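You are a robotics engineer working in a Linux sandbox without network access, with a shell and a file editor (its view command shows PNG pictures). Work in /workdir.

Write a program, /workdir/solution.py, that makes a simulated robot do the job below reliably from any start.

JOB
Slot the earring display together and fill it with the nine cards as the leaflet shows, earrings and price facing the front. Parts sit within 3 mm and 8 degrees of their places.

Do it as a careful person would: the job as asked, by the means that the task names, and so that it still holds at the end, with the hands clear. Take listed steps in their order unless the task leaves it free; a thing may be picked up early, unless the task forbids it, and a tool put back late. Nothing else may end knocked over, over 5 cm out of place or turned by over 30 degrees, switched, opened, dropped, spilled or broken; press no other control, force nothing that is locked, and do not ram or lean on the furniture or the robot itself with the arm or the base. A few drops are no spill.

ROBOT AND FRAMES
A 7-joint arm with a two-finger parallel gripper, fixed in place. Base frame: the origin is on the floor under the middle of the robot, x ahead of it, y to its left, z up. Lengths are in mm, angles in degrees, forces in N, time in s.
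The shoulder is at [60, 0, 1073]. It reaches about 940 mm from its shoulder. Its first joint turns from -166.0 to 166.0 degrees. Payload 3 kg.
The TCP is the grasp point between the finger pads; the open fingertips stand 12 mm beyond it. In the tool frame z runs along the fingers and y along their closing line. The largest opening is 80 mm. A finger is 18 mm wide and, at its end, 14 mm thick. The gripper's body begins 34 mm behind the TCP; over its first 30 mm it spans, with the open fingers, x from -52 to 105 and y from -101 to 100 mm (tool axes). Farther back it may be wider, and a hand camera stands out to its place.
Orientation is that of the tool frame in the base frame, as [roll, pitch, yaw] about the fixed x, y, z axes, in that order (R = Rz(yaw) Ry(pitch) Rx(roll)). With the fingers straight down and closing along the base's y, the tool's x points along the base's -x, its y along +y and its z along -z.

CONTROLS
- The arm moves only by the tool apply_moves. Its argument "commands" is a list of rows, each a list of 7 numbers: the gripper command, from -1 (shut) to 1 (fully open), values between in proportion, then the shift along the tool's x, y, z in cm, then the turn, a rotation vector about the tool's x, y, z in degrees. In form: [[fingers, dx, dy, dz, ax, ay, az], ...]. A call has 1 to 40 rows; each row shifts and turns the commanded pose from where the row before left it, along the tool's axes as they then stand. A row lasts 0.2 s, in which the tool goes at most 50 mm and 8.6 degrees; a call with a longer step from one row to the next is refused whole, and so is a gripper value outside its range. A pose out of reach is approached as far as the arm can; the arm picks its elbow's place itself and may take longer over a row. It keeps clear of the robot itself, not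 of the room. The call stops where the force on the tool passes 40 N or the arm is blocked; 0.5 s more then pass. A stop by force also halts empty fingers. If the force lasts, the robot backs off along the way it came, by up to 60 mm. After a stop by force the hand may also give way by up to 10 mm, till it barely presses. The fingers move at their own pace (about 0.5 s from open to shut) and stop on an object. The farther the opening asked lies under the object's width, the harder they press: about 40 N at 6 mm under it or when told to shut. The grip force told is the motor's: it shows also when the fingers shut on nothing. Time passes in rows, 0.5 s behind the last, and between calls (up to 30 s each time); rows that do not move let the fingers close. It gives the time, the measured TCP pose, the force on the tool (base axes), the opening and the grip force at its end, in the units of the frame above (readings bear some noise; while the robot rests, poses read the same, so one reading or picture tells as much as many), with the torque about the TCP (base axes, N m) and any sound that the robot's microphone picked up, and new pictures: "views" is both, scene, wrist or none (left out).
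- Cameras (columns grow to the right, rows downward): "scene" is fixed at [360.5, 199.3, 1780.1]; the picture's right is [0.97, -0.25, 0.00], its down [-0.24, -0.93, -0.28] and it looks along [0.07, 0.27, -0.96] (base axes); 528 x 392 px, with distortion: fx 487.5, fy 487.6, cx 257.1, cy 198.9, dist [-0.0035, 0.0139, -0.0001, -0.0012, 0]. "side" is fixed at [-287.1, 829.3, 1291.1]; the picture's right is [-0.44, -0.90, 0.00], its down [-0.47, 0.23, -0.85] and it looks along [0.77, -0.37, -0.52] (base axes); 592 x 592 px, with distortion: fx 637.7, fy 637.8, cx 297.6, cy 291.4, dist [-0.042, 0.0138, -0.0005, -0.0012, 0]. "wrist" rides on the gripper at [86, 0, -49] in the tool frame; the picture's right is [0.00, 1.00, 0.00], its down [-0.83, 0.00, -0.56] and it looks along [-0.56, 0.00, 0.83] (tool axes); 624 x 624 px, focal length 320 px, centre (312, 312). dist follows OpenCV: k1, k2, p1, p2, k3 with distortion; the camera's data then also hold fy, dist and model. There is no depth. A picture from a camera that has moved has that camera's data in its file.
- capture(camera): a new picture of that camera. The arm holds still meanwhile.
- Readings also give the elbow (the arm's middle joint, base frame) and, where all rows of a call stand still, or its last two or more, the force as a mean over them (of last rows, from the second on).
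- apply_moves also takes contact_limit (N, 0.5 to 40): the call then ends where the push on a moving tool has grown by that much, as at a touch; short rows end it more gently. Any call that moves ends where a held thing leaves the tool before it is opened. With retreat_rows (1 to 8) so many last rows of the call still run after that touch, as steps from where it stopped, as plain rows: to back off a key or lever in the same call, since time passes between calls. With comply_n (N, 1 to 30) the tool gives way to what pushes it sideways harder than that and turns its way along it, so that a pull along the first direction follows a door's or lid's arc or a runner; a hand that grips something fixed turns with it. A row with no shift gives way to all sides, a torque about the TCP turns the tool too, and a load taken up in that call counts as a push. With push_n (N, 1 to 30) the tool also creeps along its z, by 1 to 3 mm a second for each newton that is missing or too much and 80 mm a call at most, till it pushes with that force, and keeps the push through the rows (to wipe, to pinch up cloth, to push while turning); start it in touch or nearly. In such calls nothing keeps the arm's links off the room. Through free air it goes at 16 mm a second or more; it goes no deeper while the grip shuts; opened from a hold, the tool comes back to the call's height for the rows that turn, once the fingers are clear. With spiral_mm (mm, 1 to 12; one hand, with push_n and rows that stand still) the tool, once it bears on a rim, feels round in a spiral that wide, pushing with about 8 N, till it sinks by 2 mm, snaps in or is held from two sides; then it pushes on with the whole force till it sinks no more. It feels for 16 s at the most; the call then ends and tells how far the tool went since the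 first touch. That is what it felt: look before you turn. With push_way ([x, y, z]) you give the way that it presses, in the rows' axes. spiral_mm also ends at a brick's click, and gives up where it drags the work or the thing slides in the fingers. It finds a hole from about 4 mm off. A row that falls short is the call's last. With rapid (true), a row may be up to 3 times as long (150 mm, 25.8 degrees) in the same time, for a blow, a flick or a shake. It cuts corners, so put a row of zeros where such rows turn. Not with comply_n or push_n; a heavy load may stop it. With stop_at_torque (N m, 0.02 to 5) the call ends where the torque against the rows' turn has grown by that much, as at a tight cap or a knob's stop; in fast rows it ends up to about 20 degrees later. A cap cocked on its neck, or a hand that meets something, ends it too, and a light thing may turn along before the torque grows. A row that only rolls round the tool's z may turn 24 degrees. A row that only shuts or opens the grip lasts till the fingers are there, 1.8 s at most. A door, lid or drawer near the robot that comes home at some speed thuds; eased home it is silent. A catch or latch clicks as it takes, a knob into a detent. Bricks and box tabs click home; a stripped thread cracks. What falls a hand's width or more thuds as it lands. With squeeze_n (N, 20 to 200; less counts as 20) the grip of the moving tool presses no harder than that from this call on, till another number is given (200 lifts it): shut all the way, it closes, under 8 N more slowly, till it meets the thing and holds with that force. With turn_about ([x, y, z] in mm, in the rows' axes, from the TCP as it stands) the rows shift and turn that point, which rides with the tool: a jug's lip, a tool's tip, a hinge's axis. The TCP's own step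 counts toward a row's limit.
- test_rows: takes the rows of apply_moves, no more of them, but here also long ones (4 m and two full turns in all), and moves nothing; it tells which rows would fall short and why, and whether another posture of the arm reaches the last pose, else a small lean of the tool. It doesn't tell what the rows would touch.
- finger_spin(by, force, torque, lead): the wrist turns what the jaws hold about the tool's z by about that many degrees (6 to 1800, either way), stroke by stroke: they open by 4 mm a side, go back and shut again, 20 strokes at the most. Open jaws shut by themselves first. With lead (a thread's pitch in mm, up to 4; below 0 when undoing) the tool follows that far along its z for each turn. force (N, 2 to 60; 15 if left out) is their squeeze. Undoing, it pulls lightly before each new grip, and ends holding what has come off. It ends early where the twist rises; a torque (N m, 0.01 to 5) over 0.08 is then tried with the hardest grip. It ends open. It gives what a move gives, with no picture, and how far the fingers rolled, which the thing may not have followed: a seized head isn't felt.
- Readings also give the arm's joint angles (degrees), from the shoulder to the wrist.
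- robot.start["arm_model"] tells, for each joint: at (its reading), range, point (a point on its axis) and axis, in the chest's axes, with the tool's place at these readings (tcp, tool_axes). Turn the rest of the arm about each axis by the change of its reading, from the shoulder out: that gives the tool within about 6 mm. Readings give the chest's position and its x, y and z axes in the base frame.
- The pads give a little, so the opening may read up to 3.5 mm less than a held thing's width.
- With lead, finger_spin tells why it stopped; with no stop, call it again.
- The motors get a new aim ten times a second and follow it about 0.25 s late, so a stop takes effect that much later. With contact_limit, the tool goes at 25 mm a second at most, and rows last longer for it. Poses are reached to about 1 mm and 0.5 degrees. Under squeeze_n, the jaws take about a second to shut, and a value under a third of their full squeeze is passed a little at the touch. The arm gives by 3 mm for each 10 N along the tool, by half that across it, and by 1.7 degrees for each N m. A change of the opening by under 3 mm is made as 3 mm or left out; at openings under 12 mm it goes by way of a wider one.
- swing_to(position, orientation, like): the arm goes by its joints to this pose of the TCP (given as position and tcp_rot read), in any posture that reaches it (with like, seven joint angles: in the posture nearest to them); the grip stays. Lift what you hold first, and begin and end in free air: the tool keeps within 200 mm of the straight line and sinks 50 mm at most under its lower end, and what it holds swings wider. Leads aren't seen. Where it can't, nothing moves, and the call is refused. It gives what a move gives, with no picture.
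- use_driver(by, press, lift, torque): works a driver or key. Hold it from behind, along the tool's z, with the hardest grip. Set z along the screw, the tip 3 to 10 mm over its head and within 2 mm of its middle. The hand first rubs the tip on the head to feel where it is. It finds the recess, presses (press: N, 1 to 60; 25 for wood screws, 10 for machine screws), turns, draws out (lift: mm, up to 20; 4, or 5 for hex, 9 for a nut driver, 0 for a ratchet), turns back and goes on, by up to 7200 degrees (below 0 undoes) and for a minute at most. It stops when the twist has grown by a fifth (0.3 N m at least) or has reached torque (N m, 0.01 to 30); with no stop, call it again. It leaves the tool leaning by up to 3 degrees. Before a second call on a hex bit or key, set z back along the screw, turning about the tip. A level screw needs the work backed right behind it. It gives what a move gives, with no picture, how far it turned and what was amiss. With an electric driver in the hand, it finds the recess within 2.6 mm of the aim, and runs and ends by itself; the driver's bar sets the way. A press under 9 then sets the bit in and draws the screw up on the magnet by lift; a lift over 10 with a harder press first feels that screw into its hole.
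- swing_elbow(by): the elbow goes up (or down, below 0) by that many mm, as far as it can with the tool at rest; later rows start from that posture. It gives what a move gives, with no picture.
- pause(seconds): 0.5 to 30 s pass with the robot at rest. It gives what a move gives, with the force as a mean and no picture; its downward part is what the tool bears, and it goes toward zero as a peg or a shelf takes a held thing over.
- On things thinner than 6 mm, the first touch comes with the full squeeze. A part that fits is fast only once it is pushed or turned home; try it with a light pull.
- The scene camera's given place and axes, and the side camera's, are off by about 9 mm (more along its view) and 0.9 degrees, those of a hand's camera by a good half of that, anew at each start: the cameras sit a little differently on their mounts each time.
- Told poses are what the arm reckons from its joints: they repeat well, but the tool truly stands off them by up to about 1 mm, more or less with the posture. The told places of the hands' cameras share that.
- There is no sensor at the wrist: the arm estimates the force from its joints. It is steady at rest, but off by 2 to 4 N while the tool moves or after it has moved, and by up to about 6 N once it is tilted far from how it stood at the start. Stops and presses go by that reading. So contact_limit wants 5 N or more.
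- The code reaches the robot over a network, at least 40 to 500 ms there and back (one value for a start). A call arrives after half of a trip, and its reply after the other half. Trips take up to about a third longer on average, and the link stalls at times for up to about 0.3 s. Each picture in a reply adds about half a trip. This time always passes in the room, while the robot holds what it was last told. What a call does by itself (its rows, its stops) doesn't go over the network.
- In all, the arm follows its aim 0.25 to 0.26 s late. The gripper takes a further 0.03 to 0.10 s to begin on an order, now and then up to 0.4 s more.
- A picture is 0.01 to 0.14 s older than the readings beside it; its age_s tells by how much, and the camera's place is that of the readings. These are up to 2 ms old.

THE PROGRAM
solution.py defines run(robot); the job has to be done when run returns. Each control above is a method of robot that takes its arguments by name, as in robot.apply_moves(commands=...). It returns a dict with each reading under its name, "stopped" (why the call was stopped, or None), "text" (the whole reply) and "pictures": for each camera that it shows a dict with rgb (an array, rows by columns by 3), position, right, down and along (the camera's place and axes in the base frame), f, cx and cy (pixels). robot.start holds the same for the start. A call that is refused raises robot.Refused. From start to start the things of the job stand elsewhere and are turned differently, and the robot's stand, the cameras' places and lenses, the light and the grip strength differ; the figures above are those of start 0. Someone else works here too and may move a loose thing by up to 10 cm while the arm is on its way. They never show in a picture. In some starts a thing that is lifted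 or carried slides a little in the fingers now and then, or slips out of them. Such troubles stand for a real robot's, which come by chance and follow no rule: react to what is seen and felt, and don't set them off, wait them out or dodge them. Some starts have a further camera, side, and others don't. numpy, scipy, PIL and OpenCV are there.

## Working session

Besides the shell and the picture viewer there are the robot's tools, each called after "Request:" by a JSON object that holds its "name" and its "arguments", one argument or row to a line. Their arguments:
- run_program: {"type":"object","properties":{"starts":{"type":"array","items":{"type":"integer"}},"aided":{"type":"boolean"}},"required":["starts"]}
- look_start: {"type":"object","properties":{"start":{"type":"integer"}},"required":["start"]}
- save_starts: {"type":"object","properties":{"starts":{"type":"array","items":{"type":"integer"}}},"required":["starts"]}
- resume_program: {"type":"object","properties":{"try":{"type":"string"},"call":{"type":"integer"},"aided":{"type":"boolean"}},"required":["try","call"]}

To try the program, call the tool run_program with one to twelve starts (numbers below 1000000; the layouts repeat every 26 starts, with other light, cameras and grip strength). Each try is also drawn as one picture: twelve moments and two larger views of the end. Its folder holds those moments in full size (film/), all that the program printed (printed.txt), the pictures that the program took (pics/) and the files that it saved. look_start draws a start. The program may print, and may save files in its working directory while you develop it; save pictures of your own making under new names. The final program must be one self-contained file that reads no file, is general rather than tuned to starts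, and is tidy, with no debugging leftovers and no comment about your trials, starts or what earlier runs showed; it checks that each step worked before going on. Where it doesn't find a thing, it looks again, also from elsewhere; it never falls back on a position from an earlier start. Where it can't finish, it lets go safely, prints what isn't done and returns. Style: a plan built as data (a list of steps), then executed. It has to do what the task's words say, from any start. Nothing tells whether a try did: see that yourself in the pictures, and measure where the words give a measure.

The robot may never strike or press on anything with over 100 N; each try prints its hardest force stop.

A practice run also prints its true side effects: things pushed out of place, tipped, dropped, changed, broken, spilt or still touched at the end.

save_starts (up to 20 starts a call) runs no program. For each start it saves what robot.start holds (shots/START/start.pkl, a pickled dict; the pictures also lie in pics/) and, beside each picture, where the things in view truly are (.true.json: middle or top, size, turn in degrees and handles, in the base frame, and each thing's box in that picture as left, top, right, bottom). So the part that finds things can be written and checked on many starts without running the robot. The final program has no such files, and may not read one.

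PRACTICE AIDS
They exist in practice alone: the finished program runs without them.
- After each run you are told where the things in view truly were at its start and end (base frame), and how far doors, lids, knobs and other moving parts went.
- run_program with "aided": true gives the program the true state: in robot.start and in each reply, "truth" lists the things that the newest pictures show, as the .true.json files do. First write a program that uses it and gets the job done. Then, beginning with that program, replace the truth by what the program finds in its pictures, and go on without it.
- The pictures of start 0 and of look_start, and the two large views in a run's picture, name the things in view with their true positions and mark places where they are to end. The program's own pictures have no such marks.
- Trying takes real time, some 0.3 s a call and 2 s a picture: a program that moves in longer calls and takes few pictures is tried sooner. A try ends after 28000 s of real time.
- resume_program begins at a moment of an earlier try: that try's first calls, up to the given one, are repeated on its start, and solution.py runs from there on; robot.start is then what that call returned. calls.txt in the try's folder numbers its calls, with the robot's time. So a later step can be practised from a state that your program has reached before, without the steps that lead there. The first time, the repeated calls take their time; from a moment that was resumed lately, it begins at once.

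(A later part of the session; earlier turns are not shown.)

```bash
cd /workdir && ls && wc -l src/*.py && cat build.sh final.sh && cat src/d_job.py
```

```text
__pycache__
build.sh
dev
final.sh
lg.sh
log.txt
m1.png
m2.png
pics
rc.sh
runs
shots
solution.py
src
src_v1
src_v10
src_v11
src_v2
src_v3
src_v4
src_v5
src_v6
src_v7
src_v8
src_v9
start0
tr.py
v1.png
v2.png
  333 src/a_geom.py
  424 src/b_vision.py
  148 src/c_arm.py
 1084 src/d_job.py
 1989 total
#!/bin/sh
cd /workdir && cat src/a_geom.py src/b_vision.py src/c_arm.py src/d_job.py dev/hooks.py $@ > solution.py && python3 -m py_compile solution.py
#!/bin/sh
cd /workdir && cat src/a_geom.py src/b_vision.py src/c_arm.py src/d_job.py | grep -v '^ *note(' > solution.py && python3 -m py_compile solution.py && wc -l solution.py && ! grep -n 'note(' solution.py


# ---------------------------------------------------------------- the plan

@dataclass
class Step:
    """A part goes into its support, to the seat in the support's frame, sliding in by depth.

    The leaflet leaves the order free among the steps of one stage.
    """
    stage: str
    name: str
    shape: Shape
    support: str
    seat: np.ndarray
    depth: float

    @property
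    def place(self):
        """The seat in the tray's frame."""
        under = [step.place for step in PLAN if step.name == self.support]
        return under[0] @ self.seat if under else self.seat


# Sides and rails are set toward the back of their play, as the cards lean forward in theirs.
ROWS = {"front": ("pink", "teal", "black"), "middle": ("teal", "black", "pink"),
        "top": ("black", "pink", "teal")}
PLAN = [
    Step("sides", "left side", SIDE, "base", shift(-90, 15.4, 4) @ spin(z=90), 10),
    Step("sides", "right side", SIDE, "base", shift(90, 15.4, 4) @ spin(z=90), 10),
    Step("rails", "front rail", RAIL, "base", shift(0, -26.4, 25), 11),
    Step("rails", "middle rail", RAIL, "base", shift(0, 13.6, 55), 11),
    Step("rails", "top rail", RAIL, "base", shift(0, 53.6, 85), 11),
    Step("cones", "left cone", CONE, "base", shift(-102, -66, 14), 10),
    Step("cones", "right cone", CONE, "base", shift(102, -66, 14), 10),
    Step("plaque", "plaque", PLAQUE, "base", shift(0, -68, 4), 10),
] + [Step(row, f"{colour} card of the {row} row", card, f"{row} rail",
          shift(70 * (colours.index(colour) - 1), 0.1, 10), 10)
     for row, colours in ROWS.items() for colour, card in CARDS.items()]

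BASE_VIEWS = [hand(0, -15, 120), hand(0, 20, 105, 0, 20), hand(20, 0, 140, 90),
              hand(10, 0, 105, 90, 25), hand(0, 10, 150, 170)]
ON_LEFT, ON_RIGHT = (SIDE, RAIL), (*CARDS.values(), PLAQUE, CONE)
SURVEY = [(ON_LEFT, hand(-290, -20, 230)), (ON_LEFT, hand(-340, -40, 200, -30)),
          (ON_RIGHT, hand(250, -30, 220)), (ON_RIGHT, hand(330, -20, 190))]
AREAS = [(450, -50), (450, 60), (270, -30), (-270, -30), (0, -60), (-450, -20)]
REVIEW, PARKED = hand(0, -50, 190, 0, 15), hand(0, -120, 300, 0, -10)

# The tray and the table, the other goods that may lie on it, and the board with the leaflet.
GROUND = np.array([box(MAT_X + RIM, (TRAY_EDGE, MAT_Y[1] + RIM), (-50, 0)),
                   box(900, (TABLE_EDGE, 600), (-50, -TABLE_DROP))])
GOODS = np.array([box((430 * s, 900 * s), (TABLE_EDGE, 600), (-50, 30)) for s in (-1, 1)])
LEAFLET_POSE, LEAFLET = shift(0, 144, 0) @ spin(x=-30), box(218, (0, 20), (-12, 420))[None]

# How well a fit has to be rated, and how far a part may be from where it is thought to be.
CERTAIN, SURE, LIKELY, POSSIBLE = 0.9, 0.82, 0.7, 0.48
IN_RACK, ON_FLAT = (1.5, 1.5, 0.4, 2.5, 0.1, 0.5), (3, 3, 0.5, 0.4, 0.4, 3)
IN_SEAT, IN_NOTCHES = (1, 1, 1.5, 2, 0.5, 0.5), (0.3, 1.5, 0.7, 0.15, 0.15, 0.3)
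NUDGED, SHOVED = (2, 2, 0.7, 0.15, 0.15, 0.4), (15, 15, 0.7, 0.15, 0.15, 3)
FIRM_IN_HAND, SUNK_IN_HAND = (0.3, 0.6, 0.3, 2, 0.3, 0.25), (0.4, 0.6, 11, 2, 0.5, 0.25)
ASTRAY, ASTRAY_IN_HAND, PUSHED = (2, 2, 2, 3, 3, 3), (2, 0.6, 2, 2, 3, 1), (4, 4, 2, 3, 3, 8)

ATTEMPTS = 24

# Where room for putting a part down is looked for.
AT_FRONT = [shift(x, -95, 0) for x in span(330, 15)]
ON_MAT = [shift(y=y) @ T for T in AT_FRONT for y in (-18, 0, 25, 50, 95)]
ON_BASE = [shift(x, y, 14) for x in span(45, 15) for y in (-30, 0, 30)]

# A part first enters its seat by ENTRY. Where it doesn't, it is tried a little to each side.
ENTRY = 6.0
ACROSS, ALONG = (0, -1.2, 1.2, -2.4, 2.4, -3.6, 3.6), (0, 1.3, -1.3, 2.6, -2.6, 4, -4)
AROUND = sorted(product(ALONG, ACROSS), key=norm)[:21]


@dataclass
class Spot:
    """Where a part may be put: its seat in a support's frame, and how deep it slides in there."""
    support: Thing
    seat: np.ndarray
    depth: float = 0.0
    cost: float = 0.0

    @property
    def T(self):
        return self.support.T @ self.seat


def resting(shape, turn):
    """The pose of a part, so turned, that rests with its middle over the origin."""
    T = shift(*-apply(turn, shape.middle)) @ turn
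    return shift(z=-apply(T, shape.corners)[:, 2].min()) @ T


FLAT = [spin(x=90), spin(z=180) @ spin(x=-90)]


def brink(board):
    """Where (y) the middle of a flat board lies when it just sticks out over the table's edge."""
    overhang = board.middle[1] - board.corners[:, 1].min()
    return max(TABLE_EDGE - 6 + overhang, TRAY_EDGE + overhang / 4)


def stances(shape, fallen):
    """The ways in which a part may stand in the tray's frame, or lie if it may have fallen."""
    if shape is RAIL:
        return [spin(z=a) for a in span(90, 2)]
    if shape is SIDE:
        return [spin(z=0), spin(z=180)]
    if shape is CONE:
        return [np.eye(4)] + [resting(CONE, spin(z=a) @ spin(y=tilt)) for a in range(0, 360, 12)
                              for tilt in (90, 104.4) if fallen]
    return [spin(x=a) for a in ((0,) if shape is PLAQUE else (0, 3, 5.5, -5.5))]


@dataclass
class Grasp:
    """A way to take a part: the tool in the part's frame, and the part in the tool's once lifted.

    The fingers come with that opening and close to that width. A scoop first goes through the
    poses of its swing, one pad at that slant under the rim (z outward, y the way it is raised).
    """
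    cost: float
    T: np.ndarray
    opening: float
    width: float
    held: np.ndarray = None
    swing: tuple = ()
    rim: np.ndarray = None
    slant: float = 0.0

    def __post_init__(self):
        self.held = inv(self.T) if self.held is None else self.held

    @property
    def release(self):
        return min(self.opening, self.width + 16)

    def risk(self, part, on_mat):
        """Grows where a scoop's pad is so steep that it may shove the board and not raise it."""
        if not self.slant:
            return 0.0
        rise = heading((part.T @ self.rim)[2, 1:3])
        steep = rise + self.slant - rise * abs(rise) / 50 - (52 if on_mat else 47)
        return max(0, steep, self.opening / 2 - 35) if rise < 95 else np.inf


def usual_grasps(shape, firm):
    """A cone's tip and a rail's end do for carrying too, but give no firm grasp."""
    pads = [(5 * i, hand(x, 0, z, 90, pitch)) for i, (x, z) in enumerate(shape.holds)
            for pitch in span(135 if shape is CONE else 55, 5)]
    if shape is CONE and not firm:
        pads += [(10 + abs(roll) / 4, hand(0, 0, 47, 90, pitch) @ spin(x=roll))
                 for pitch in span(30, 5) for roll in (0, -8, 8)]
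    if shape is RAIL and not firm:
        pads += [(x / 5, hand(s * x, 0, 10, 90)) for x in (55, 75, 90, 100, 108) for s in (-1, 1)]
    turns = [(0, a) for a in range(0, 360, 8)] if shape is CONE else [(0, 0), (3, 180)]
    return [Grasp(cost + more, about((T[0, 3], 0, 0), spin(z=a)) @ T @ shift(z=-6),
                  shape.opening, shape.width) for cost, T in pads for more, a in turns]


def pinches(shape):
    """A stiff board that lies flat is taken by two of its edges."""
    return [Grasp(20 - 3 * deep + abs(x) / 10, shift(x, 0, z) @ spin(y=turn) @ spin(x=face)
                  @ hand(0, 0, 12 * np.cos(a) + 9.3 * abs(np.sin(a)) - deep, yaw, np.degrees(a)),
                  width + 14, width)
            for x, z, turn, width in shape.pinches
            for face, yaw, deep in product((90, -90), (0, 180), (0, 1, 2, 3))
            for a in np.radians(span(55, 5))]


def scoop(shape, rim, up, yaw, slant, deep, wider):
    """One finger reaches deep past a board's rim, at a slant to its face.

    Its pad raises the board about the far edge, pushing a little so that the rim stays on it.
    The fingers close only when that will lay the board flat against the pad. The wider they
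    open, the farther the hand can lean before it meets the table.
    """
    length = -apply(inv(rim), shape.corners)[:, 2].min()
    thickness = shape.width / 2 + (up * shape.boxes[:, :, 1]).max()
    a = np.radians(slant)
    opening = min(80, (thickness + 1 + deep * np.sin(a)) / np.cos(a) + 7 + wider)
    start = shift(y=-up * shape.width / 2) @ spin(x=-up * slant)
    tool = start @ hand(0, up * (opening / 2 - 1.1), 12 - deep, yaw)
    pad = apply(start, (0, -up * (1.1 - shape.width / 2), 0))
    raised = np.arcsin(max(0, np.sin(a) - (opening - shape.width) / 2 * np.cos(a) / length))
    swing = [rim @ shift(*(0, up * length * np.sin(b), length * (np.cos(b) - 1) - push) - pad)
             @ tool for b, push in np.linspace((0, 1), (raised, 1 + 6 * a), 8)]
    aside = abs(apply(inv(rim), shape.middle)[0])
    return Grasp(5 + slant / 8 + wider / 12 + 70 / deep + aside / 4, rim @ tool, opening,
                 shape.width, inv(rim @ hand(0, 0, 12 - deep + slant / 35 - wider / 20, yaw)),
                 swing, rim @ spin(z=90 - 90 * up), slant)


def scoops(shape):
    rims = [shift(x, 0, z) @ spin(y=outward) for x, z, outward in shape.rims]
    ways = (scoop(shape, *how, slant, deep, wider)
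            for *how, slant, deep in product(rims, (-1, 1), (90, 270), (0, 22, 36, 46, 55, 62, 70),
                                             (3.5, 4.7, 6, 8, 10))
            for wider in (0, 28, 60) if slant > 30 or not wider)
    return [way for way in ways if clearance(inv(way.held), finger_boxes(shape.width),
                                             [(np.eye(4), shape.boxes)]) > -1]


@lru_cache(maxsize=None)
def grasps(shape, firm, astray):
    ways = usual_grasps(shape, firm)
    if astray:
        ways += scoops(shape) + pinches(shape)
    return [way for way in ways if clearance(way.T, HAND_BOXES, [(np.eye(4), shape.boxes)]) > 1.5]


def pushes(part):
    """Ways to push a lying part about through its middle: (cost, point, normal, direction)."""
    points, _, *faces = part.shape.samples(8)
    first, second = np.array(faces) @ part.T[:3, :3].T
    for point, *normals in zip(apply(part.T, points), first, second):
        side, top = sorted(normals, key=lambda normal: normal[2])
        for veer in span(20, 10) if top[2] > 0.8 > side[2] else ():
            way = apply(spin(z=heading(part.middle - point) + veer), (1, 0, 0))
            glance = between(way, -side * (1, 1, 0))
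            if glance < 42:
                yield abs(veer) / 4 + glance / 6, point, side, way


def pushers(tray, point, normal, way):
    """Poses of shut fingers behind the point of an edge, their tips on the mat or on a level
    with a rack or the base: (cost, tool, opening, distance to the first touch)."""
    glance = np.radians(between(way, -normal * (1, 1, 0)))
    for level in (0, 10, 12, 14, max(0, point[2] - 7)):
        overlap = point[2] - level
        for yaw, pitch in product(range(0, 360, 30), span(25, 25)):
            a, b = np.radians((yaw, pitch))
            slack = 3 / np.cos(glance)
            bulk = (14.3 * abs(np.cos(a)) + 9.3 * abs(np.sin(a))) / np.cos(glance)
            start = shift(*(point - (bulk + slack) * way)[:2], level + 0.5) @ spin(z=heading(normal))
            if overlap > 1.2 or not level:
                yield (12 / max(1, overlap) + abs(pitch) / 4 + 4 * bool(yaw % 90),
                       tray @ start @ hand(0, 0, 12 * np.cos(b) + 9.3 * abs(np.sin(b)), yaw, pitch),
                       0, slack)


def squared(T, shape, grasp):
    """A part's pose in the tool frame, once the pads have centred it and turned it flat."""
    if shape is CONE:
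        turn = np.cross(T[:3, 2], T[:3, 2] * (1, 0, 1))
    else:
        across = T[:3, np.abs(T[1, :3]).argmax()]
        turn = np.cross(across, (0, np.sign(across[1]), 0))
    T = spin(*np.degrees(turn)) @ T
    return shift(y=-(T @ inv(grasp.held))[1, 3]) @ T


def play(part):
    return ASTRAY if part.astray else IN_RACK if part.racked else ON_FLAT


def misfit(part, T):
    """How far a part is from the pose T: the shift of its foot, and its turn."""
    off = inv(T) @ part.T
    if part.shape is CONE:
        return norm(off[:3, 3]), between(off[:3, 2], (0, 0, 1))
    return norm(off[:3, 3]), min(norm(rotvec(off @ spin(z=a))) for a in part.shape.turns)


class Insertion:
    """Feels the held part into a spot: first across the slot, then along it.

    A board is tilted so that the corner at one end (-1 or 1) of its foot goes in ahead, well
    inside the slot. That corner slides to the slot's end, and the board swings in about it.
    Other parts (end 0) go in level. Places are those of the corner, in the spot's frame.
    """

    def __init__(self, arm, spot, end):
        self.arm, self.held, self.spot, self.end = arm, arm.held, spot, end
        self.foot = end * self.held.shape.foot
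        self.tilt = end and np.degrees(np.arcsin((ENTRY + 2.5) / (2 * self.foot)))
        self.inside, self.entered = self.foot - 5 * end, spot.depth - ENTRY

    def tool(self, x, y, z, tilted=True):
        return self.spot.T @ shift(x, y, z) @ spin(y=self.tilt * tilted) @ shift(-self.foot) \
            @ inv(self.held.T)

    def place(self, x=None):
        return apply(inv(self.spot.T) @ self.arm.T @ self.held.T,
                     (self.foot if x is None else x, 0, 0))

    def descend(self, offset, z):
        arm, x, y = self.arm, self.inside + offset[0], offset[1]
        over = self.tool(x, y, self.spot.depth + 4)
        arm.move(self.tool(x, y, self.place()[2]))
        if arm.feel(over):
            arm.settle(over, apply(self.held.T, (self.foot, 0, 0)))
            arm.feel(self.tool(x, y, z), 10.0, step=2.0)
        note("in", offset, self.place() - (self.inside, 0, 0))

    def withdraw(self):
        self.arm.move(shift(z=10 + max(0, self.spot.depth - self.place()[2])) @ self.arm.T, step=10)

    def sound(self):
        """A touch on the rim tells how low the part hangs in the fingers."""
        shape = self.held.shape
        self.descend((0, 5.5 + shape.width / 2 * bool(shape.foot)), self.spot.depth - 15)
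        sunk = max(self.place()[2] - self.spot.depth + 0.5, -8 if self.held.astray else -1.5)
        self.held.T = inv(self.arm.T) @ shift(z=-sunk) @ self.arm.T @ self.held.T
        self.withdraw()

    def swing_in(self, along, y):
        arm = self.arm
        if self.end or along:
            arm.feel(self.tool(self.foot + self.end + along, y, self.entered), step=2.0)
        x = self.place()[0]
        if not self.end or arm.feel(self.tool(x, y, self.entered, False), 12.0, step=2.0):
            arm.feel(self.tool(x - self.end / 2, y, -5, False), 12.0, step=2.0)
< truncated lines 354-813 >
...ape
               and all(norm(t.T[:3, 3] - rack.T[:3, 3]) > 15 for t in self.loose)]
        if shape is RAIL:
            yield leading_to(seats, laid([np.eye(4)], count=5))
        elif shape is SIDE:
            turns = [spin(z=a) @ turn for a in span(90, 45) for turn in FLAT]
            yield leading_to(seats, laid(turns, ON_MAT + ON_BASE))
        elif shape is CONE:
            leaning = [spin(z=a) @ spin(y=tilt) for a in range(0, 360, 90) for tilt in (12, 24)]
            standing = [Spot(self.base, T, cost=between(T[:3, 2], (0, 0, 1)) / 4)
                        for T in laid([np.eye(4)] + leaning)]
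            yield standing
            yield leading_to(standing, laid([spin(z=a) @ spin(y=104.4) for a in range(0, 360, 45)]))
        elif part.astray:
            if shape.pinches:
                y = brink(Thing(shape, FLAT[0]))
                yield leading_to(seats, laid(FLAT, [shift(T[0, 3], y) for T in AT_FRONT], 4))
            tipped = [spin(z=-a) @ spin(x=20) @ spin(y=a) for a in (90, 180, 270)]
            places = self.free_places(part, AT_FRONT, resting(shape, FLAT[0]))
            yield [Spot(self.base, T @ shift(*apply(turn, (0, 20, 0))[:2]) @ resting(shape, turn))
                   for T in islice(places, 3) for turn in tipped]

    def view_of(self, shape, grasp):
        """A pose over a grasp from which the part shows well; thin parts are seen from aside."""
        aside = grasp[:3, 1] * -np.sign(grasp[:3, 1] @ (self.tray[:3, 1] + self.tray[:3, 0] / 2))
        return shift(*aside * (50 if shape.width < 10 else 0)) @ shift(z=50) @ grasp

    # Taking and putting

    def pick(self, part, grasp):
        arm, shape = self.arm, part.shape
        note("grasp", grasp.T[:3, 3], grasp.T[:3, 2], lean(part.T @ grasp.T), float(grasp.opening), float(grasp.slant), float(grasp.risk(part, part.lowest < self.tray[2, 3] + 5)), float(part.astray), inv(grasp.held)[:3, 3])
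        arm.opening, doubtful = grasp.opening, [replace(part)] * (2 if part.quality < LIKELY else 1)
        views = [] if part.astray else [self.view_of(shape, part.T @ grasp.T)]
        seen = self.examine(part, play(part), views)
        if seen.quality < (POSSIBLE if shape is CONE else LIKELY):
            self.phantoms += doubtful
            raise Mishap(f"the {shape.name} is not where it was")
        self.loose.remove(part)
        part, tool = seen, seen.T @ grasp.T
        self.register(part)
        if part.astray and (lean(tool) > 60 or self.room(tool, grasp.opening, part) < -1):
            raise Mishap(f"the {shape.name} lies otherwise than it seemed")
        self.travel(backed_off(tool, 50))
        if not arm.approach(tool, min(50, 20 + part.corners[:, 2].max() - tool[2, 3])):
            self.shunned += [tool] * 3
            arm.move(backed_off(arm.T, 50), step=15)
            raise Mishap("the fingers met something")
        held = squared(inv(arm.T) @ tool @ grasp.held, shape, grasp)
        if grasp.swing:
            arm.follow([arm.T] + [part.T @ T for T in grasp.swing], contact_limit=8.0)
            note("swing", (arm.T - part.T @ grasp.swing[-1])[:3, 3], arm.reply["wrist_force"])
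        arm.grip(0)
        note("grip", arm.gap, (inv(tool) @ arm.T)[:3, 3], arm.reply["wrist_force"])
        if not 0.05 < arm.gap < grasp.width + 2:
            arm.grip(grasp.opening)
            arm.move(backed_off(arm.T, 50), step=15)
            if part.quality < SURE:
                self.phantoms += doubtful
            if part.astray:
                self.shunned.append(tool)
                self.misses += 1
            raise Mishap(f"the fingers missed the {shape.name}")
        self.loose.remove(part)
        self.grasp, self.misses = grasp, 0
        self.origin = [] if part.astray else [Spot(self.base, inv(self.tray) @ part.T)]
        if part.racked:
            self.origin = [Spot(Thing(shape, levelled(part.T)), np.eye(4), shape.holder[1, 2])]
        arm.held = Thing(shape, held, astray=part.astray)
        self.lift(part)

    def lift(self, part):
        """Raises the part just taken. If it is stuck or slides far in the fingers, it is set back."""
        arm, tool = self.arm, self.arm.T
        raised = shift(z=30) @ tool
        if not (arm.feel(raised, 20.0) if part.astray else arm.move(raised, step=10)):
            arm.feel(tool, 10.0)
            self.let_go(part)
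            self.shunned.append(tool)
            raise Mishap(f"the {part.shape.name} did not lift")
        if self.look_in_hand(arm.shot()) > 10 and not part.astray:
            arm.feel(tool, 10.0, step=3.0)
            if (arm.T @ arm.held.T)[2, 3] < part.T[2, 3] + 4:
                self.let_go(part)
            raise Mishap(f"the {part.shape.name} slid in the fingers")

    def push(self, part, first, last, move):
        """Pushes a lying part along by its rear edge, and looks where it has got to."""
        arm = self.arm
        note("slide", apply(inv(self.tray), first[:3, 3]), apply(inv(self.tray), last[:3, 3]), rotvec(inv(self.tray @ hand(0, 0, 0)) @ first))
        arm.grip(0)
        self.travel(shift(z=30) @ first)
        smooth = arm.approach(first, 15, 1.3) and arm.feel(last, 9.0, step=4.0)
        note("slid", (inv(last) @ arm.T)[:3, 3], arm.reply["wrist_force"])
        arm.move(shift(z=30) @ arm.T, step=15)
        arm.grip(part.shape.opening)
        self.overview()
        self.loose.remove(part)
        self.misses, there = 0, shift(*move) @ part.T
        seen = self.examine(replace(part, T=there), PUSHED)
        note("lies", apply(inv(self.tray), seen.middle), (inv(self.tray) @ seen.T)[:3, 1], (inv(self.tray) @ seen.T)[:3, 2], seen.quality)
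        if seen.quality > CERTAIN:
            self.loose.append(seen)
        else:
            self.lost.append((part.shape, there))
        if not smooth or seen.quality > CERTAIN and norm(seen.middle - part.middle) < 2:
            self.shunned += [first] * 2

    def look_in_hand(self, shot):
        """Measures the held part anew, and tells how far it has sunk in the fingers.

        A card shows only edge on here, so how low it hangs is left to be felt.
        """
        held, tool = self.arm.held, self.arm.T
        thing = replace(held, T=tool @ squared(held.T, held.shape, self.grasp))
        level = np.cross(tool[:3, 1], (0, 0, 1))
        pads = shift(*apply(tool, (0, 0, 6))) @ spin(z=heading(level))
        thin = held.shape in CARDS.values()
        seen = locate(thing, [shot], [], ASTRAY_IN_HAND if held.astray and not thin else FIRM_IN_HAND, pads)
        if not thin:
            sunk = locate(thing, [shot], [], SUNK_IN_HAND, pads)
            if sunk.T[2, 3] < seen.T[2, 3] - 2 and sunk.quality > seen.quality + 0.05:
                seen = sunk
        note("in hand", (seen.T - thing.T)[:3, 3] @ pads[:3, :3], rotvec(inv(pads) @ seen.T @ inv(thing.T) @ pads), seen.quality, seen.quality)
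        if seen.quality > POSSIBLE:
            held.T = inv(tool) @ seen.T
        return thing.T[2, 3] - (tool @ held.T)[2, 3]

    def look_at(self, support, shot):
        self.track(shot)
        if support.shape is RAIL:
            seen = self.measure(support, [shot], IN_NOTCHES)
            note("support", (inv(support.T) @ seen.T)[:3, 3], rotvec(inv(support.T) @ seen.T), seen.quality)
            support.T = seen.T if seen.quality > LIKELY else support.T

    def put(self, spot):
        """Sets the held part down at the spot and lets go. Gives it as it stands."""
        arm, held = self.arm, self.arm.held
        for _ in range(2):
            self.travel(shift(z=spot.depth + 20) @ spot.T @ inv(held.T))
            shot = arm.shot()
            self.look_in_hand(shot)
            self.look_at(spot.support, shot)
            if not spot.depth:
                arm.feel(shift(z=-4) @ spot.T @ inv(held.T), step=3.0)
            if not spot.depth or Insertion(arm, spot, self.leading_end(spot)).run():
                part = Thing(held.shape, spot.T, astray=held.astray)
                self.let_go(part)
                return part
        raise Mishap(f"the {held.shape.name} does not go in")

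    def let_go(self, part):
        arm = self.arm
        arm.grip(self.grasp.release)
        arm.move(backed_off(arm.T, 22 + part.corners[:, 2].max() - arm.T[2, 3]), step=15)

    def put_away(self, seats=()):
        """Frees the hand: the part goes back where it came from, or to a stopover, or is at
        least set down gently where there is room."""
        arm, held = self.arm, self.arm.held
        if not held:
            return
        part = replace(held, T=arm.T @ held.T)
        for spots in chain([self.origin], self.stopovers(part, seats)):
            try:
                way = self.seating(part, replace(self.grasp, held=held.T), spots)
                if way:
                    self.put(way[1])
            except Mishap as why:
                print(f"putting the {held.shape.name} away: {why}")
            if not arm.held:
                return
        turn = resting(part.shape, pose((inv(self.tray) @ arm.T @ held.T)[:3, :3]))
        place = next(self.free_places(part, ON_MAT + ON_BASE, turn), shift(-270, -45, 20))
        tool = self.tray @ place @ turn @ inv(held.T)
        self.travel(shift(z=40) @ tool, exact=False)
        arm.feel(shift(z=-60) @ arm.T)
        self.let_go(replace(held, T=arm.T @ held.T))

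    # Checking

    def check(self, step, views=(), strict=False):
        """Looks for a step's part at its seat. Only if it sits in its place is the step done."""
        seat = self.seat(step).T
        part = self.placed.setdefault(step.name, Thing(step.shape, seat))
        seen = self.examine(part, IN_SEAT, views)
        del self.placed[step.name]
        away, turn = misfit(seen, self.tray @ step.place)
        note("check", away, turn, seen.quality)
        sits = away < 3 and turn < (3 if step.shape is RAIL else 8)
        if seen.quality < LIKELY:
            self.lost.append((step.shape, seat))
        elif sits and not (strict and self.leans_back(seen)):
            self.placed[step.name] = replace(seen, astray=False)
        else:
            self.loose.append(replace(seen, astray=True))

    def leans_back(self, part):
        return part.shape in CARDS.values() and part.T[:3, 2] @ self.tray[:3, 1] > 0.04

    def review(self):
        """Looks the display over. A part that carries no other and is amiss gets done again."""
        shot = self.overview()
        for step in (step for step in PLAN if step.shape not in (SIDE, RAIL)):
            part = self.placed[step.name]
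            seen = self.measure(part, [shot], IN_SEAT)
            note("review", step.name, apply(inv(self.tray), seen.middle), misfit(seen, part.T), seen.quality)
            if seen.quality < LIKELY or misfit(seen, part.T)[0] > 2.5 or self.leans_back(seen):
                self.check(step, strict=True)

    # Doing a step

    def attempt(self, step):
        """Takes a part to the step's seat or, where no one grasp will do for that, nearer to it."""
        shape = step.shape
        if self.missing(shape) > 0:
            lost = [inv(self.tray) @ shift(*T[:3, 3]) for s, T in self.lost[::-1] if s is shape]
            self.search(shape, [T[:2, 3] for T in distinct(lost, shape, 80)])
        if not any(t.shape is shape for t in self.loose):
            self.search(shape, AREAS)
        if not any(t.shape is shape for t in self.loose):
            raise DeadEnd(f"no {shape.name} can be found")
        part, grasp, spot = self.choose(shape, self.seat(step))
        if not grasp:
            self.push(part, *spot)
            return
        self.pick(part, grasp)
        part = self.put(spot)
        if misfit(part, self.seat(step).T)[0] < 1:
            self.placed[step.name] = part
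            self.track(self.arm.shot())
            self.check(step, [self.view_of(shape, part.T @ inv(grasp.held))])
            if step.name not in self.placed:
                raise Mishap(f"the {shape.name} does not sit in its place")
            return
        note("stopover", apply(inv(self.tray), part.T[:3, 3]), part.T[:3, 2])
        if shape.foot and not spot.depth:
            self.lost.append((shape, shift(*part.middle)))
            return
        if shape is CONE and part.T[2, 2] > 0.5:
            part.T = shift(*part.T[:2, 3], self.tray[2, 3])
        self.loose.append(Thing(shape, part.T, racked=bool(spot.depth), quality=1.0))

    def recover(self, step):
        """Frees the hand and finds out anew where everything is."""
        arm = self.arm
        self.put_away([self.seat(step)])
        strays = [t for t in self.loose if t.astray and t.shape is step.shape]
        lost = [(step.shape, shift(*t.middle)) for t in strays] + [(step.shape, arm.T)]
        self.loose = [t for t in self.loose if t not in strays]
        arm.grip(max(arm.opening, step.shape.opening))
        self.overview()
        self.survey()
        if self.missing(step.shape) > 0:
            self.check(step)
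        self.lost += lost

    def carry_out(self, step):
        """Tries a step until it is done or seems hopeless for now."""
        dead_ends = 0
        for _ in range(ATTEMPTS):
            try:
                if self.troubled:
                    self.recover(self.troubled)
                self.troubled = None
                if step.name not in self.placed:
                    self.attempt(step)
            except Mishap as why:
                print(f"{step.name}: {why}")
                note("MISHAP", why)
                self.troubled = self.troubled or step
                dead_ends += isinstance(why, DeadEnd)
            if step.name in self.placed or dead_ends == 2:
                return

    def undone(self, steps=PLAN):
        return [step for step in steps if step.name not in self.placed]

    def work(self):
        """Goes through the plan. A step that fails gets another go after the rest of its stage."""
        for _, stage in groupby(self.undone(), lambda step: step.stage):
            stage = list(stage)
            for _ in range(2):
                for step in self.undone(stage):
                    note("==", step.name)
                    self.carry_out(step)
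            if self.undone(stage):
                raise Mishap(f"the {self.undone(stage)[0].name} could not be fitted")

    def stand_down(self):
        """Lets go of what the hand may hold, and takes the hand clear."""
        self.put_away()
        self.travel(self.tray @ PARKED)


def run(robot):
    job = Job(robot)
    try:
        job.find_base()
        try:
            job.survey()
            for _ in range(3):
                if job.undone():
                    job.work()
                    job.review()
        finally:
            job.stand_down()
    except (Mishap, robot.Refused) as why:
        print(f"Stopped: {why}")
    undone = ", ".join(step.name for step in job.undone())
    print(f"Not done: {undone}" if undone else "All is in place.")
```

```bash
cd /workdir && sed -n 286,520p src/d_job.py
```

```text
                     (self.foot if x is None else x, 0, 0))

    def descend(self, offset, z):
        arm, x, y = self.arm, self.inside + offset[0], offset[1]
        over = self.tool(x, y, self.spot.depth + 4)
        arm.move(self.tool(x, y, self.place()[2]))
        if arm.feel(over):
            arm.settle(over, apply(self.held.T, (self.foot, 0, 0)))
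            arm.feel(self.tool(x, y, z), 10.0, step=2.0)
        note("in", offset, self.place() - (self.inside, 0, 0))

    def withdraw(self):
        self.arm.move(shift(z=10 + max(0, self.spot.depth - self.place()[2])) @ self.arm.T, step=10)

    def sound(self):
        """A touch on the rim tells how low the part hangs in the fingers."""
        shape = self.held.shape
        self.descend((0, 5.5 + shape.width / 2 * bool(shape.foot)), self.spot.depth - 15)
        sunk = max(self.place()[2] - self.spot.depth + 0.5, -8 if self.held.astray else -1.5)
        self.held.T = inv(self.arm.T) @ shift(z=-sunk) @ self.arm.T @ self.held.T
        self.withdraw()

    def swing_in(self, along, y):
        arm = self.arm
        if self.end or along:
            arm.feel(self.tool(self.foot + self.end + along, y, self.entered), step=2.0)
        x = self.place()[0]
        if not self.end or arm.feel(self.tool(x, y, self.entered, False), 12.0, step=2.0):
            arm.feel(self.tool(x - self.end / 2, y, -5, False), 12.0, step=2.0)
        note("home", along, x - self.foot, self.place(0))
        if self.place(0)[2] < 3:
            return True
        arm.feel(self.tool(x, y, self.entered + 1))
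        return False

    def attempt(self, offset):
        self.descend(offset, self.entered)
        x, y, z = self.place()
        if z < self.entered + 2.5 and any(self.swing_in(offset[0] + (self.end or 1) * along, y)
                                        for along in ALONG):
            return True
        self.withdraw()
        return False

    def run(self):
        """Tells whether the part is home."""
        if not (self.held.astray and self.end) and self.attempt((0, 0)):
            return True
        self.sound()
        return any(map(self.attempt, AROUND if self.held.shape is CONE else product([0], ACROSS)))


# ---------------------------------------------------------------- the job

class Job:
    def __init__(self, robot):
        self.robot, self.arm = robot, Arm(robot)
        self.base = Thing(BASE, np.eye(4))
        self.loose, self.placed, self.holders = [], {"base": self.base}, []
        self.grasp, self.origin, self.lost = None, [], []
        self.phantoms, self.shunned, self.troubled, self.misses = [], [], None, 0

    # What stands where

    @property
    def tray(self):
        return self.base.T

    def parts(self, but=None):
        return [t.solid for t in (*self.loose, *self.placed.values()) if t is not but]

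    def racks(self):
        return [t.rack for t in self.holders]

    def obstacles(self, but=None):
        return self.parts(but) + self.racks() + [(self.tray @ LEAFLET_POSE, LEAFLET)]

    def solids(self, but=None):
        return self.obstacles(but) + [(self.tray, GROUND)]

    def hiders(self, but=None):
        held = self.arm.held
        return self.parts(but) + self.racks() \
            + ([(self.arm.T @ held.T, held.shape.boxes)] if held else [])

    def missing(self, shape):
        return sum(step.shape is shape and step.name not in self.placed for step in PLAN) \
            - sum(t.shape is shape for t in self.loose)

    def register(self, part):
        """Notes a loose part, and the rack that it stands in."""
        self.loose.append(part)
        if part.racked and part.quality > LIKELY:
            others = [t for t in self.holders if norm(t.middle - part.middle) > 15]
            self.holders = others + [Thing(part.shape, levelled(part.T), racked=True)]

    def seat(self, step):
        return Spot(self.placed[step.support], step.seat, step.depth)

    def ground(self, around, reach, step):
        """Places on the tray, the base and the table, about a point of the tray's frame."""
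        x, y = (grid(span(reach[0], step), span(reach[1], step)) + around[:2]).T
        z = np.where(off_mat(x, y) < RIM + 6, 0, -TABLE_DROP) + 14 * (abs(x) < 125) * (abs(y) < 85)
        return apply(self.tray, np.c_[x, y, z][y > TABLE_EDGE])

    # Finding things

    def find_tray(self):
        """Roughly the tray's frame; the arm goes aside if it may be hiding it."""
        arm = self.arm
        home = shift(*arm.T[:2, 3] * (360 / norm(arm.T[:2, 3]) - 1), 30) @ arm.T
        yield tray_in(self.robot.start["pictures"]["scene"])
        for aside in (45, -45, 80):
            arm.move(spin(z=aside) @ home)
            yield tray_in(self.robot.capture(camera="scene")["pictures"]["scene"])

    def find_base(self):
        """Finds the display's base, and with it how the hand camera really sits on its mount."""
        arm = self.arm
        for tray in (tray for tray, score in self.find_tray() if score > 0.35):
            arm.move(tray @ hand(0, -20, 270))
            shots = [arm.shot()]
            firsts = [base_in(shots[0], tray, 45, 56, 4.5)]
            note("first", firsts[0].quality)
            if firsts[0].quality < POSSIBLE:
                continue
            tray = levelled(firsts[0].T)
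            for view in BASE_VIEWS:
                arm.move(tray @ view)
                shots.append(arm.shot())
                firsts.append(base_in(shots[-1], tray, 24, 24, 1.5))
            base = fit(Thing(BASE, tray), shots, [], (10, 10, 10, 1, 1, 3), tray, (2.5, 3, 2, 2),
                       firsts, mount_sigmas=(5, 5, 5, 0.6, 0.6, 0.6))
            note("base", base.T[:3, 3], rotvec(base.T), base.quality, shots[0].mount[:3, 3])
            if base.quality > LIKELY:
                arm.mount, self.base.T = shots[0].mount, levelled(base.T)
                return
            arm.move(tray @ hand(0, -20, 270))
        raise Mishap("the display's base can't be found")

    def track(self, shot, sigmas=NUDGED, tries=1500):
        """The tray slides when it is pushed, so all on it is moved to where the base shows."""
        seen = locate(self.base, [shot], self.hiders(self.base), sigmas, tries=tries)
        note("track", (inv(self.tray) @ seen.T)[:3, 3], rotvec(inv(self.tray) @ seen.T), seen.quality)
        if seen.quality > LIKELY:
            slide = shift(z=self.tray[2, 3] - seen.T[2, 3]) @ levelled(seen.T) @ inv(self.tray)
            for thing in (*self.loose, *self.placed.values(), *self.holders):
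                thing.T = slide @ thing.T
        return seen.quality

    def overview(self):
        shot = self.shot_from(self.tray @ REVIEW)
        if self.track(shot) < SURE:
            self.track(shot, SHOVED, 10000)
        return shot

    def measure(self, part, shots, sigmas=None, tries=1500):
        sigmas = play(part) if sigmas is None else sigmas
        return locate(part, shots, self.hiders(part), sigmas, levelled(part.T), tries)

    def unknown(self, thing):
        """Whether there is room for a thing where it seems to be."""
        if thing.racked:
            room = clearance(*thing.rack, self.parts() + [t.rack for t in self.loose if t.racked])
        elif thing.astray:
            room = clearance(*thing.solid, self.parts() + [(self.tray, GROUND)]) + 9
        else:
            room = clearance(*thing.solid, self.solids())

        def alike(others):
            return [t for t in others if t.shape is thing.shape]

        known = alike(self.loose + list(self.placed.values()))
        failures = sum(t.astray == thing.astray and norm(t.middle - thing.middle) < thing.shape.radius
                       and clearance(*thing.solid, [t.solid]) < 4 for t in alike(self.phantoms))
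        return room > -3 and failures < 2 and all(norm(t.middle - thing.middle) > 15 for t in known)

    def sightings(self, shape, shots, places, fallen=False):
        """Time and again, the best fit of a part of this kind where none is known to be."""
        racked = shape.holder is not None
        turns = [pose(self.tray[:3, :3]) @ turn for turn in stances(shape, fallen)]
        ranked = islice(distinct(rank(shape, shots, turns, places, racked), shape, 8), 80)
        guesses, fits = [Thing(shape, T, racked) for T in ranked], {}
        while True:
            for guess in islice(filter(self.unknown, guesses), 5):
                fits[guess] = fits.get(guess) or self.measure(guess, shots, tries=300)
            yield max(filter(self.unknown, fits.values()), key=lambda t: t.quality,
                      default=Thing(shape, self.tray))

    def stray(self, hint, shots, around):
        """The best fit of a part like the hint, near it or elsewhere, that may lie any way."""
        shape = hint.shape
        known = [(t.shape.colour, t.solid) for t in (*self.loose, *self.placed.values())] \
            + [("wood", rack) for rack in self.racks()] \
            + [("mat", (self.tray, box(MAT_X, MAT_Y, (-50, 0.1))[None]))]
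        alike = [solid for colour, solid in known if colour == shape.colour] \
            + [(self.tray, GROUND), (self.tray @ LEAFLET_POSE, LEAFLET)]
        unlike = [solid for colour, solid in known if colour != shape.colour]
        poses = hunt(shape, shots, alike, unlike, self.tray @ shift(*around))
        guesses = filter(self.unknown, (Thing(shape, T, astray=True) for T in distinct(poses, shape, 4)))
        fits = [self.measure(guess, shots, tries=600) for guess in islice(guesses, 4)]
        fits.append(self.measure(Thing(shape, hint.T, astray=True), shots, np.multiply(ASTRAY, 2.5)))
        return max(filter(self.unknown, fits), key=lambda t: t.quality, default=Thing(shape, self.tray))

    def survey(self):
        """Finds the parts in stock from above. One that turns up anew gets a closer look."""
        former = self.loose + self.holders
        self.loose = [t for t in self.loose if t.astray]
        places = self.ground((0, -10), (440, 150), 2.5)
        for shapes, view in SURVEY:
            shot = any(map(self.missing, shapes)) and self.shot_from(self.tray @ view)
            for shape in filter(self.missing, shapes):
                for part in islice(self.sightings(shape, [shot], places), 5):
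                    if part.quality < (LIKELY if part.racked else SURE):
                        break
                    if former and all(norm(t.middle - part.middle) > 12 for t in former):
                        part.quality = self.examine(part, play(part)).quality
                    note("found", part.shape.name, apply(inv(self.tray), part.T[:3, 3]), part.quality)
                    if part.quality > LIKELY:
                        self.register(part)
                    else:
                        self.phantoms += [part] * 2
                    if not self.missing(shape):
                        break

    def outlooks(self, point, distance):
        """Poses of the hand from which to see a point, each from a new side, the front first."""
        here = shift(*point) @ pose(self.tray[:3, :3])
        options = [(abs(yaw) / 30, here @ hand(0, 0, 0, yaw, pitch) @ shift(z=-distance),
                    self.arm.opening) for yaw in span(150, 30) for pitch in span(30, 15)]
        sights = []
        for _, tool, _ in sorted(self.possible(options), key=lambda o: o[0]):
            sight = point - apply(tool, CAMERA)
            if all(between(sight, other) > 25 for other in sights):
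                sights.append(sight)
```

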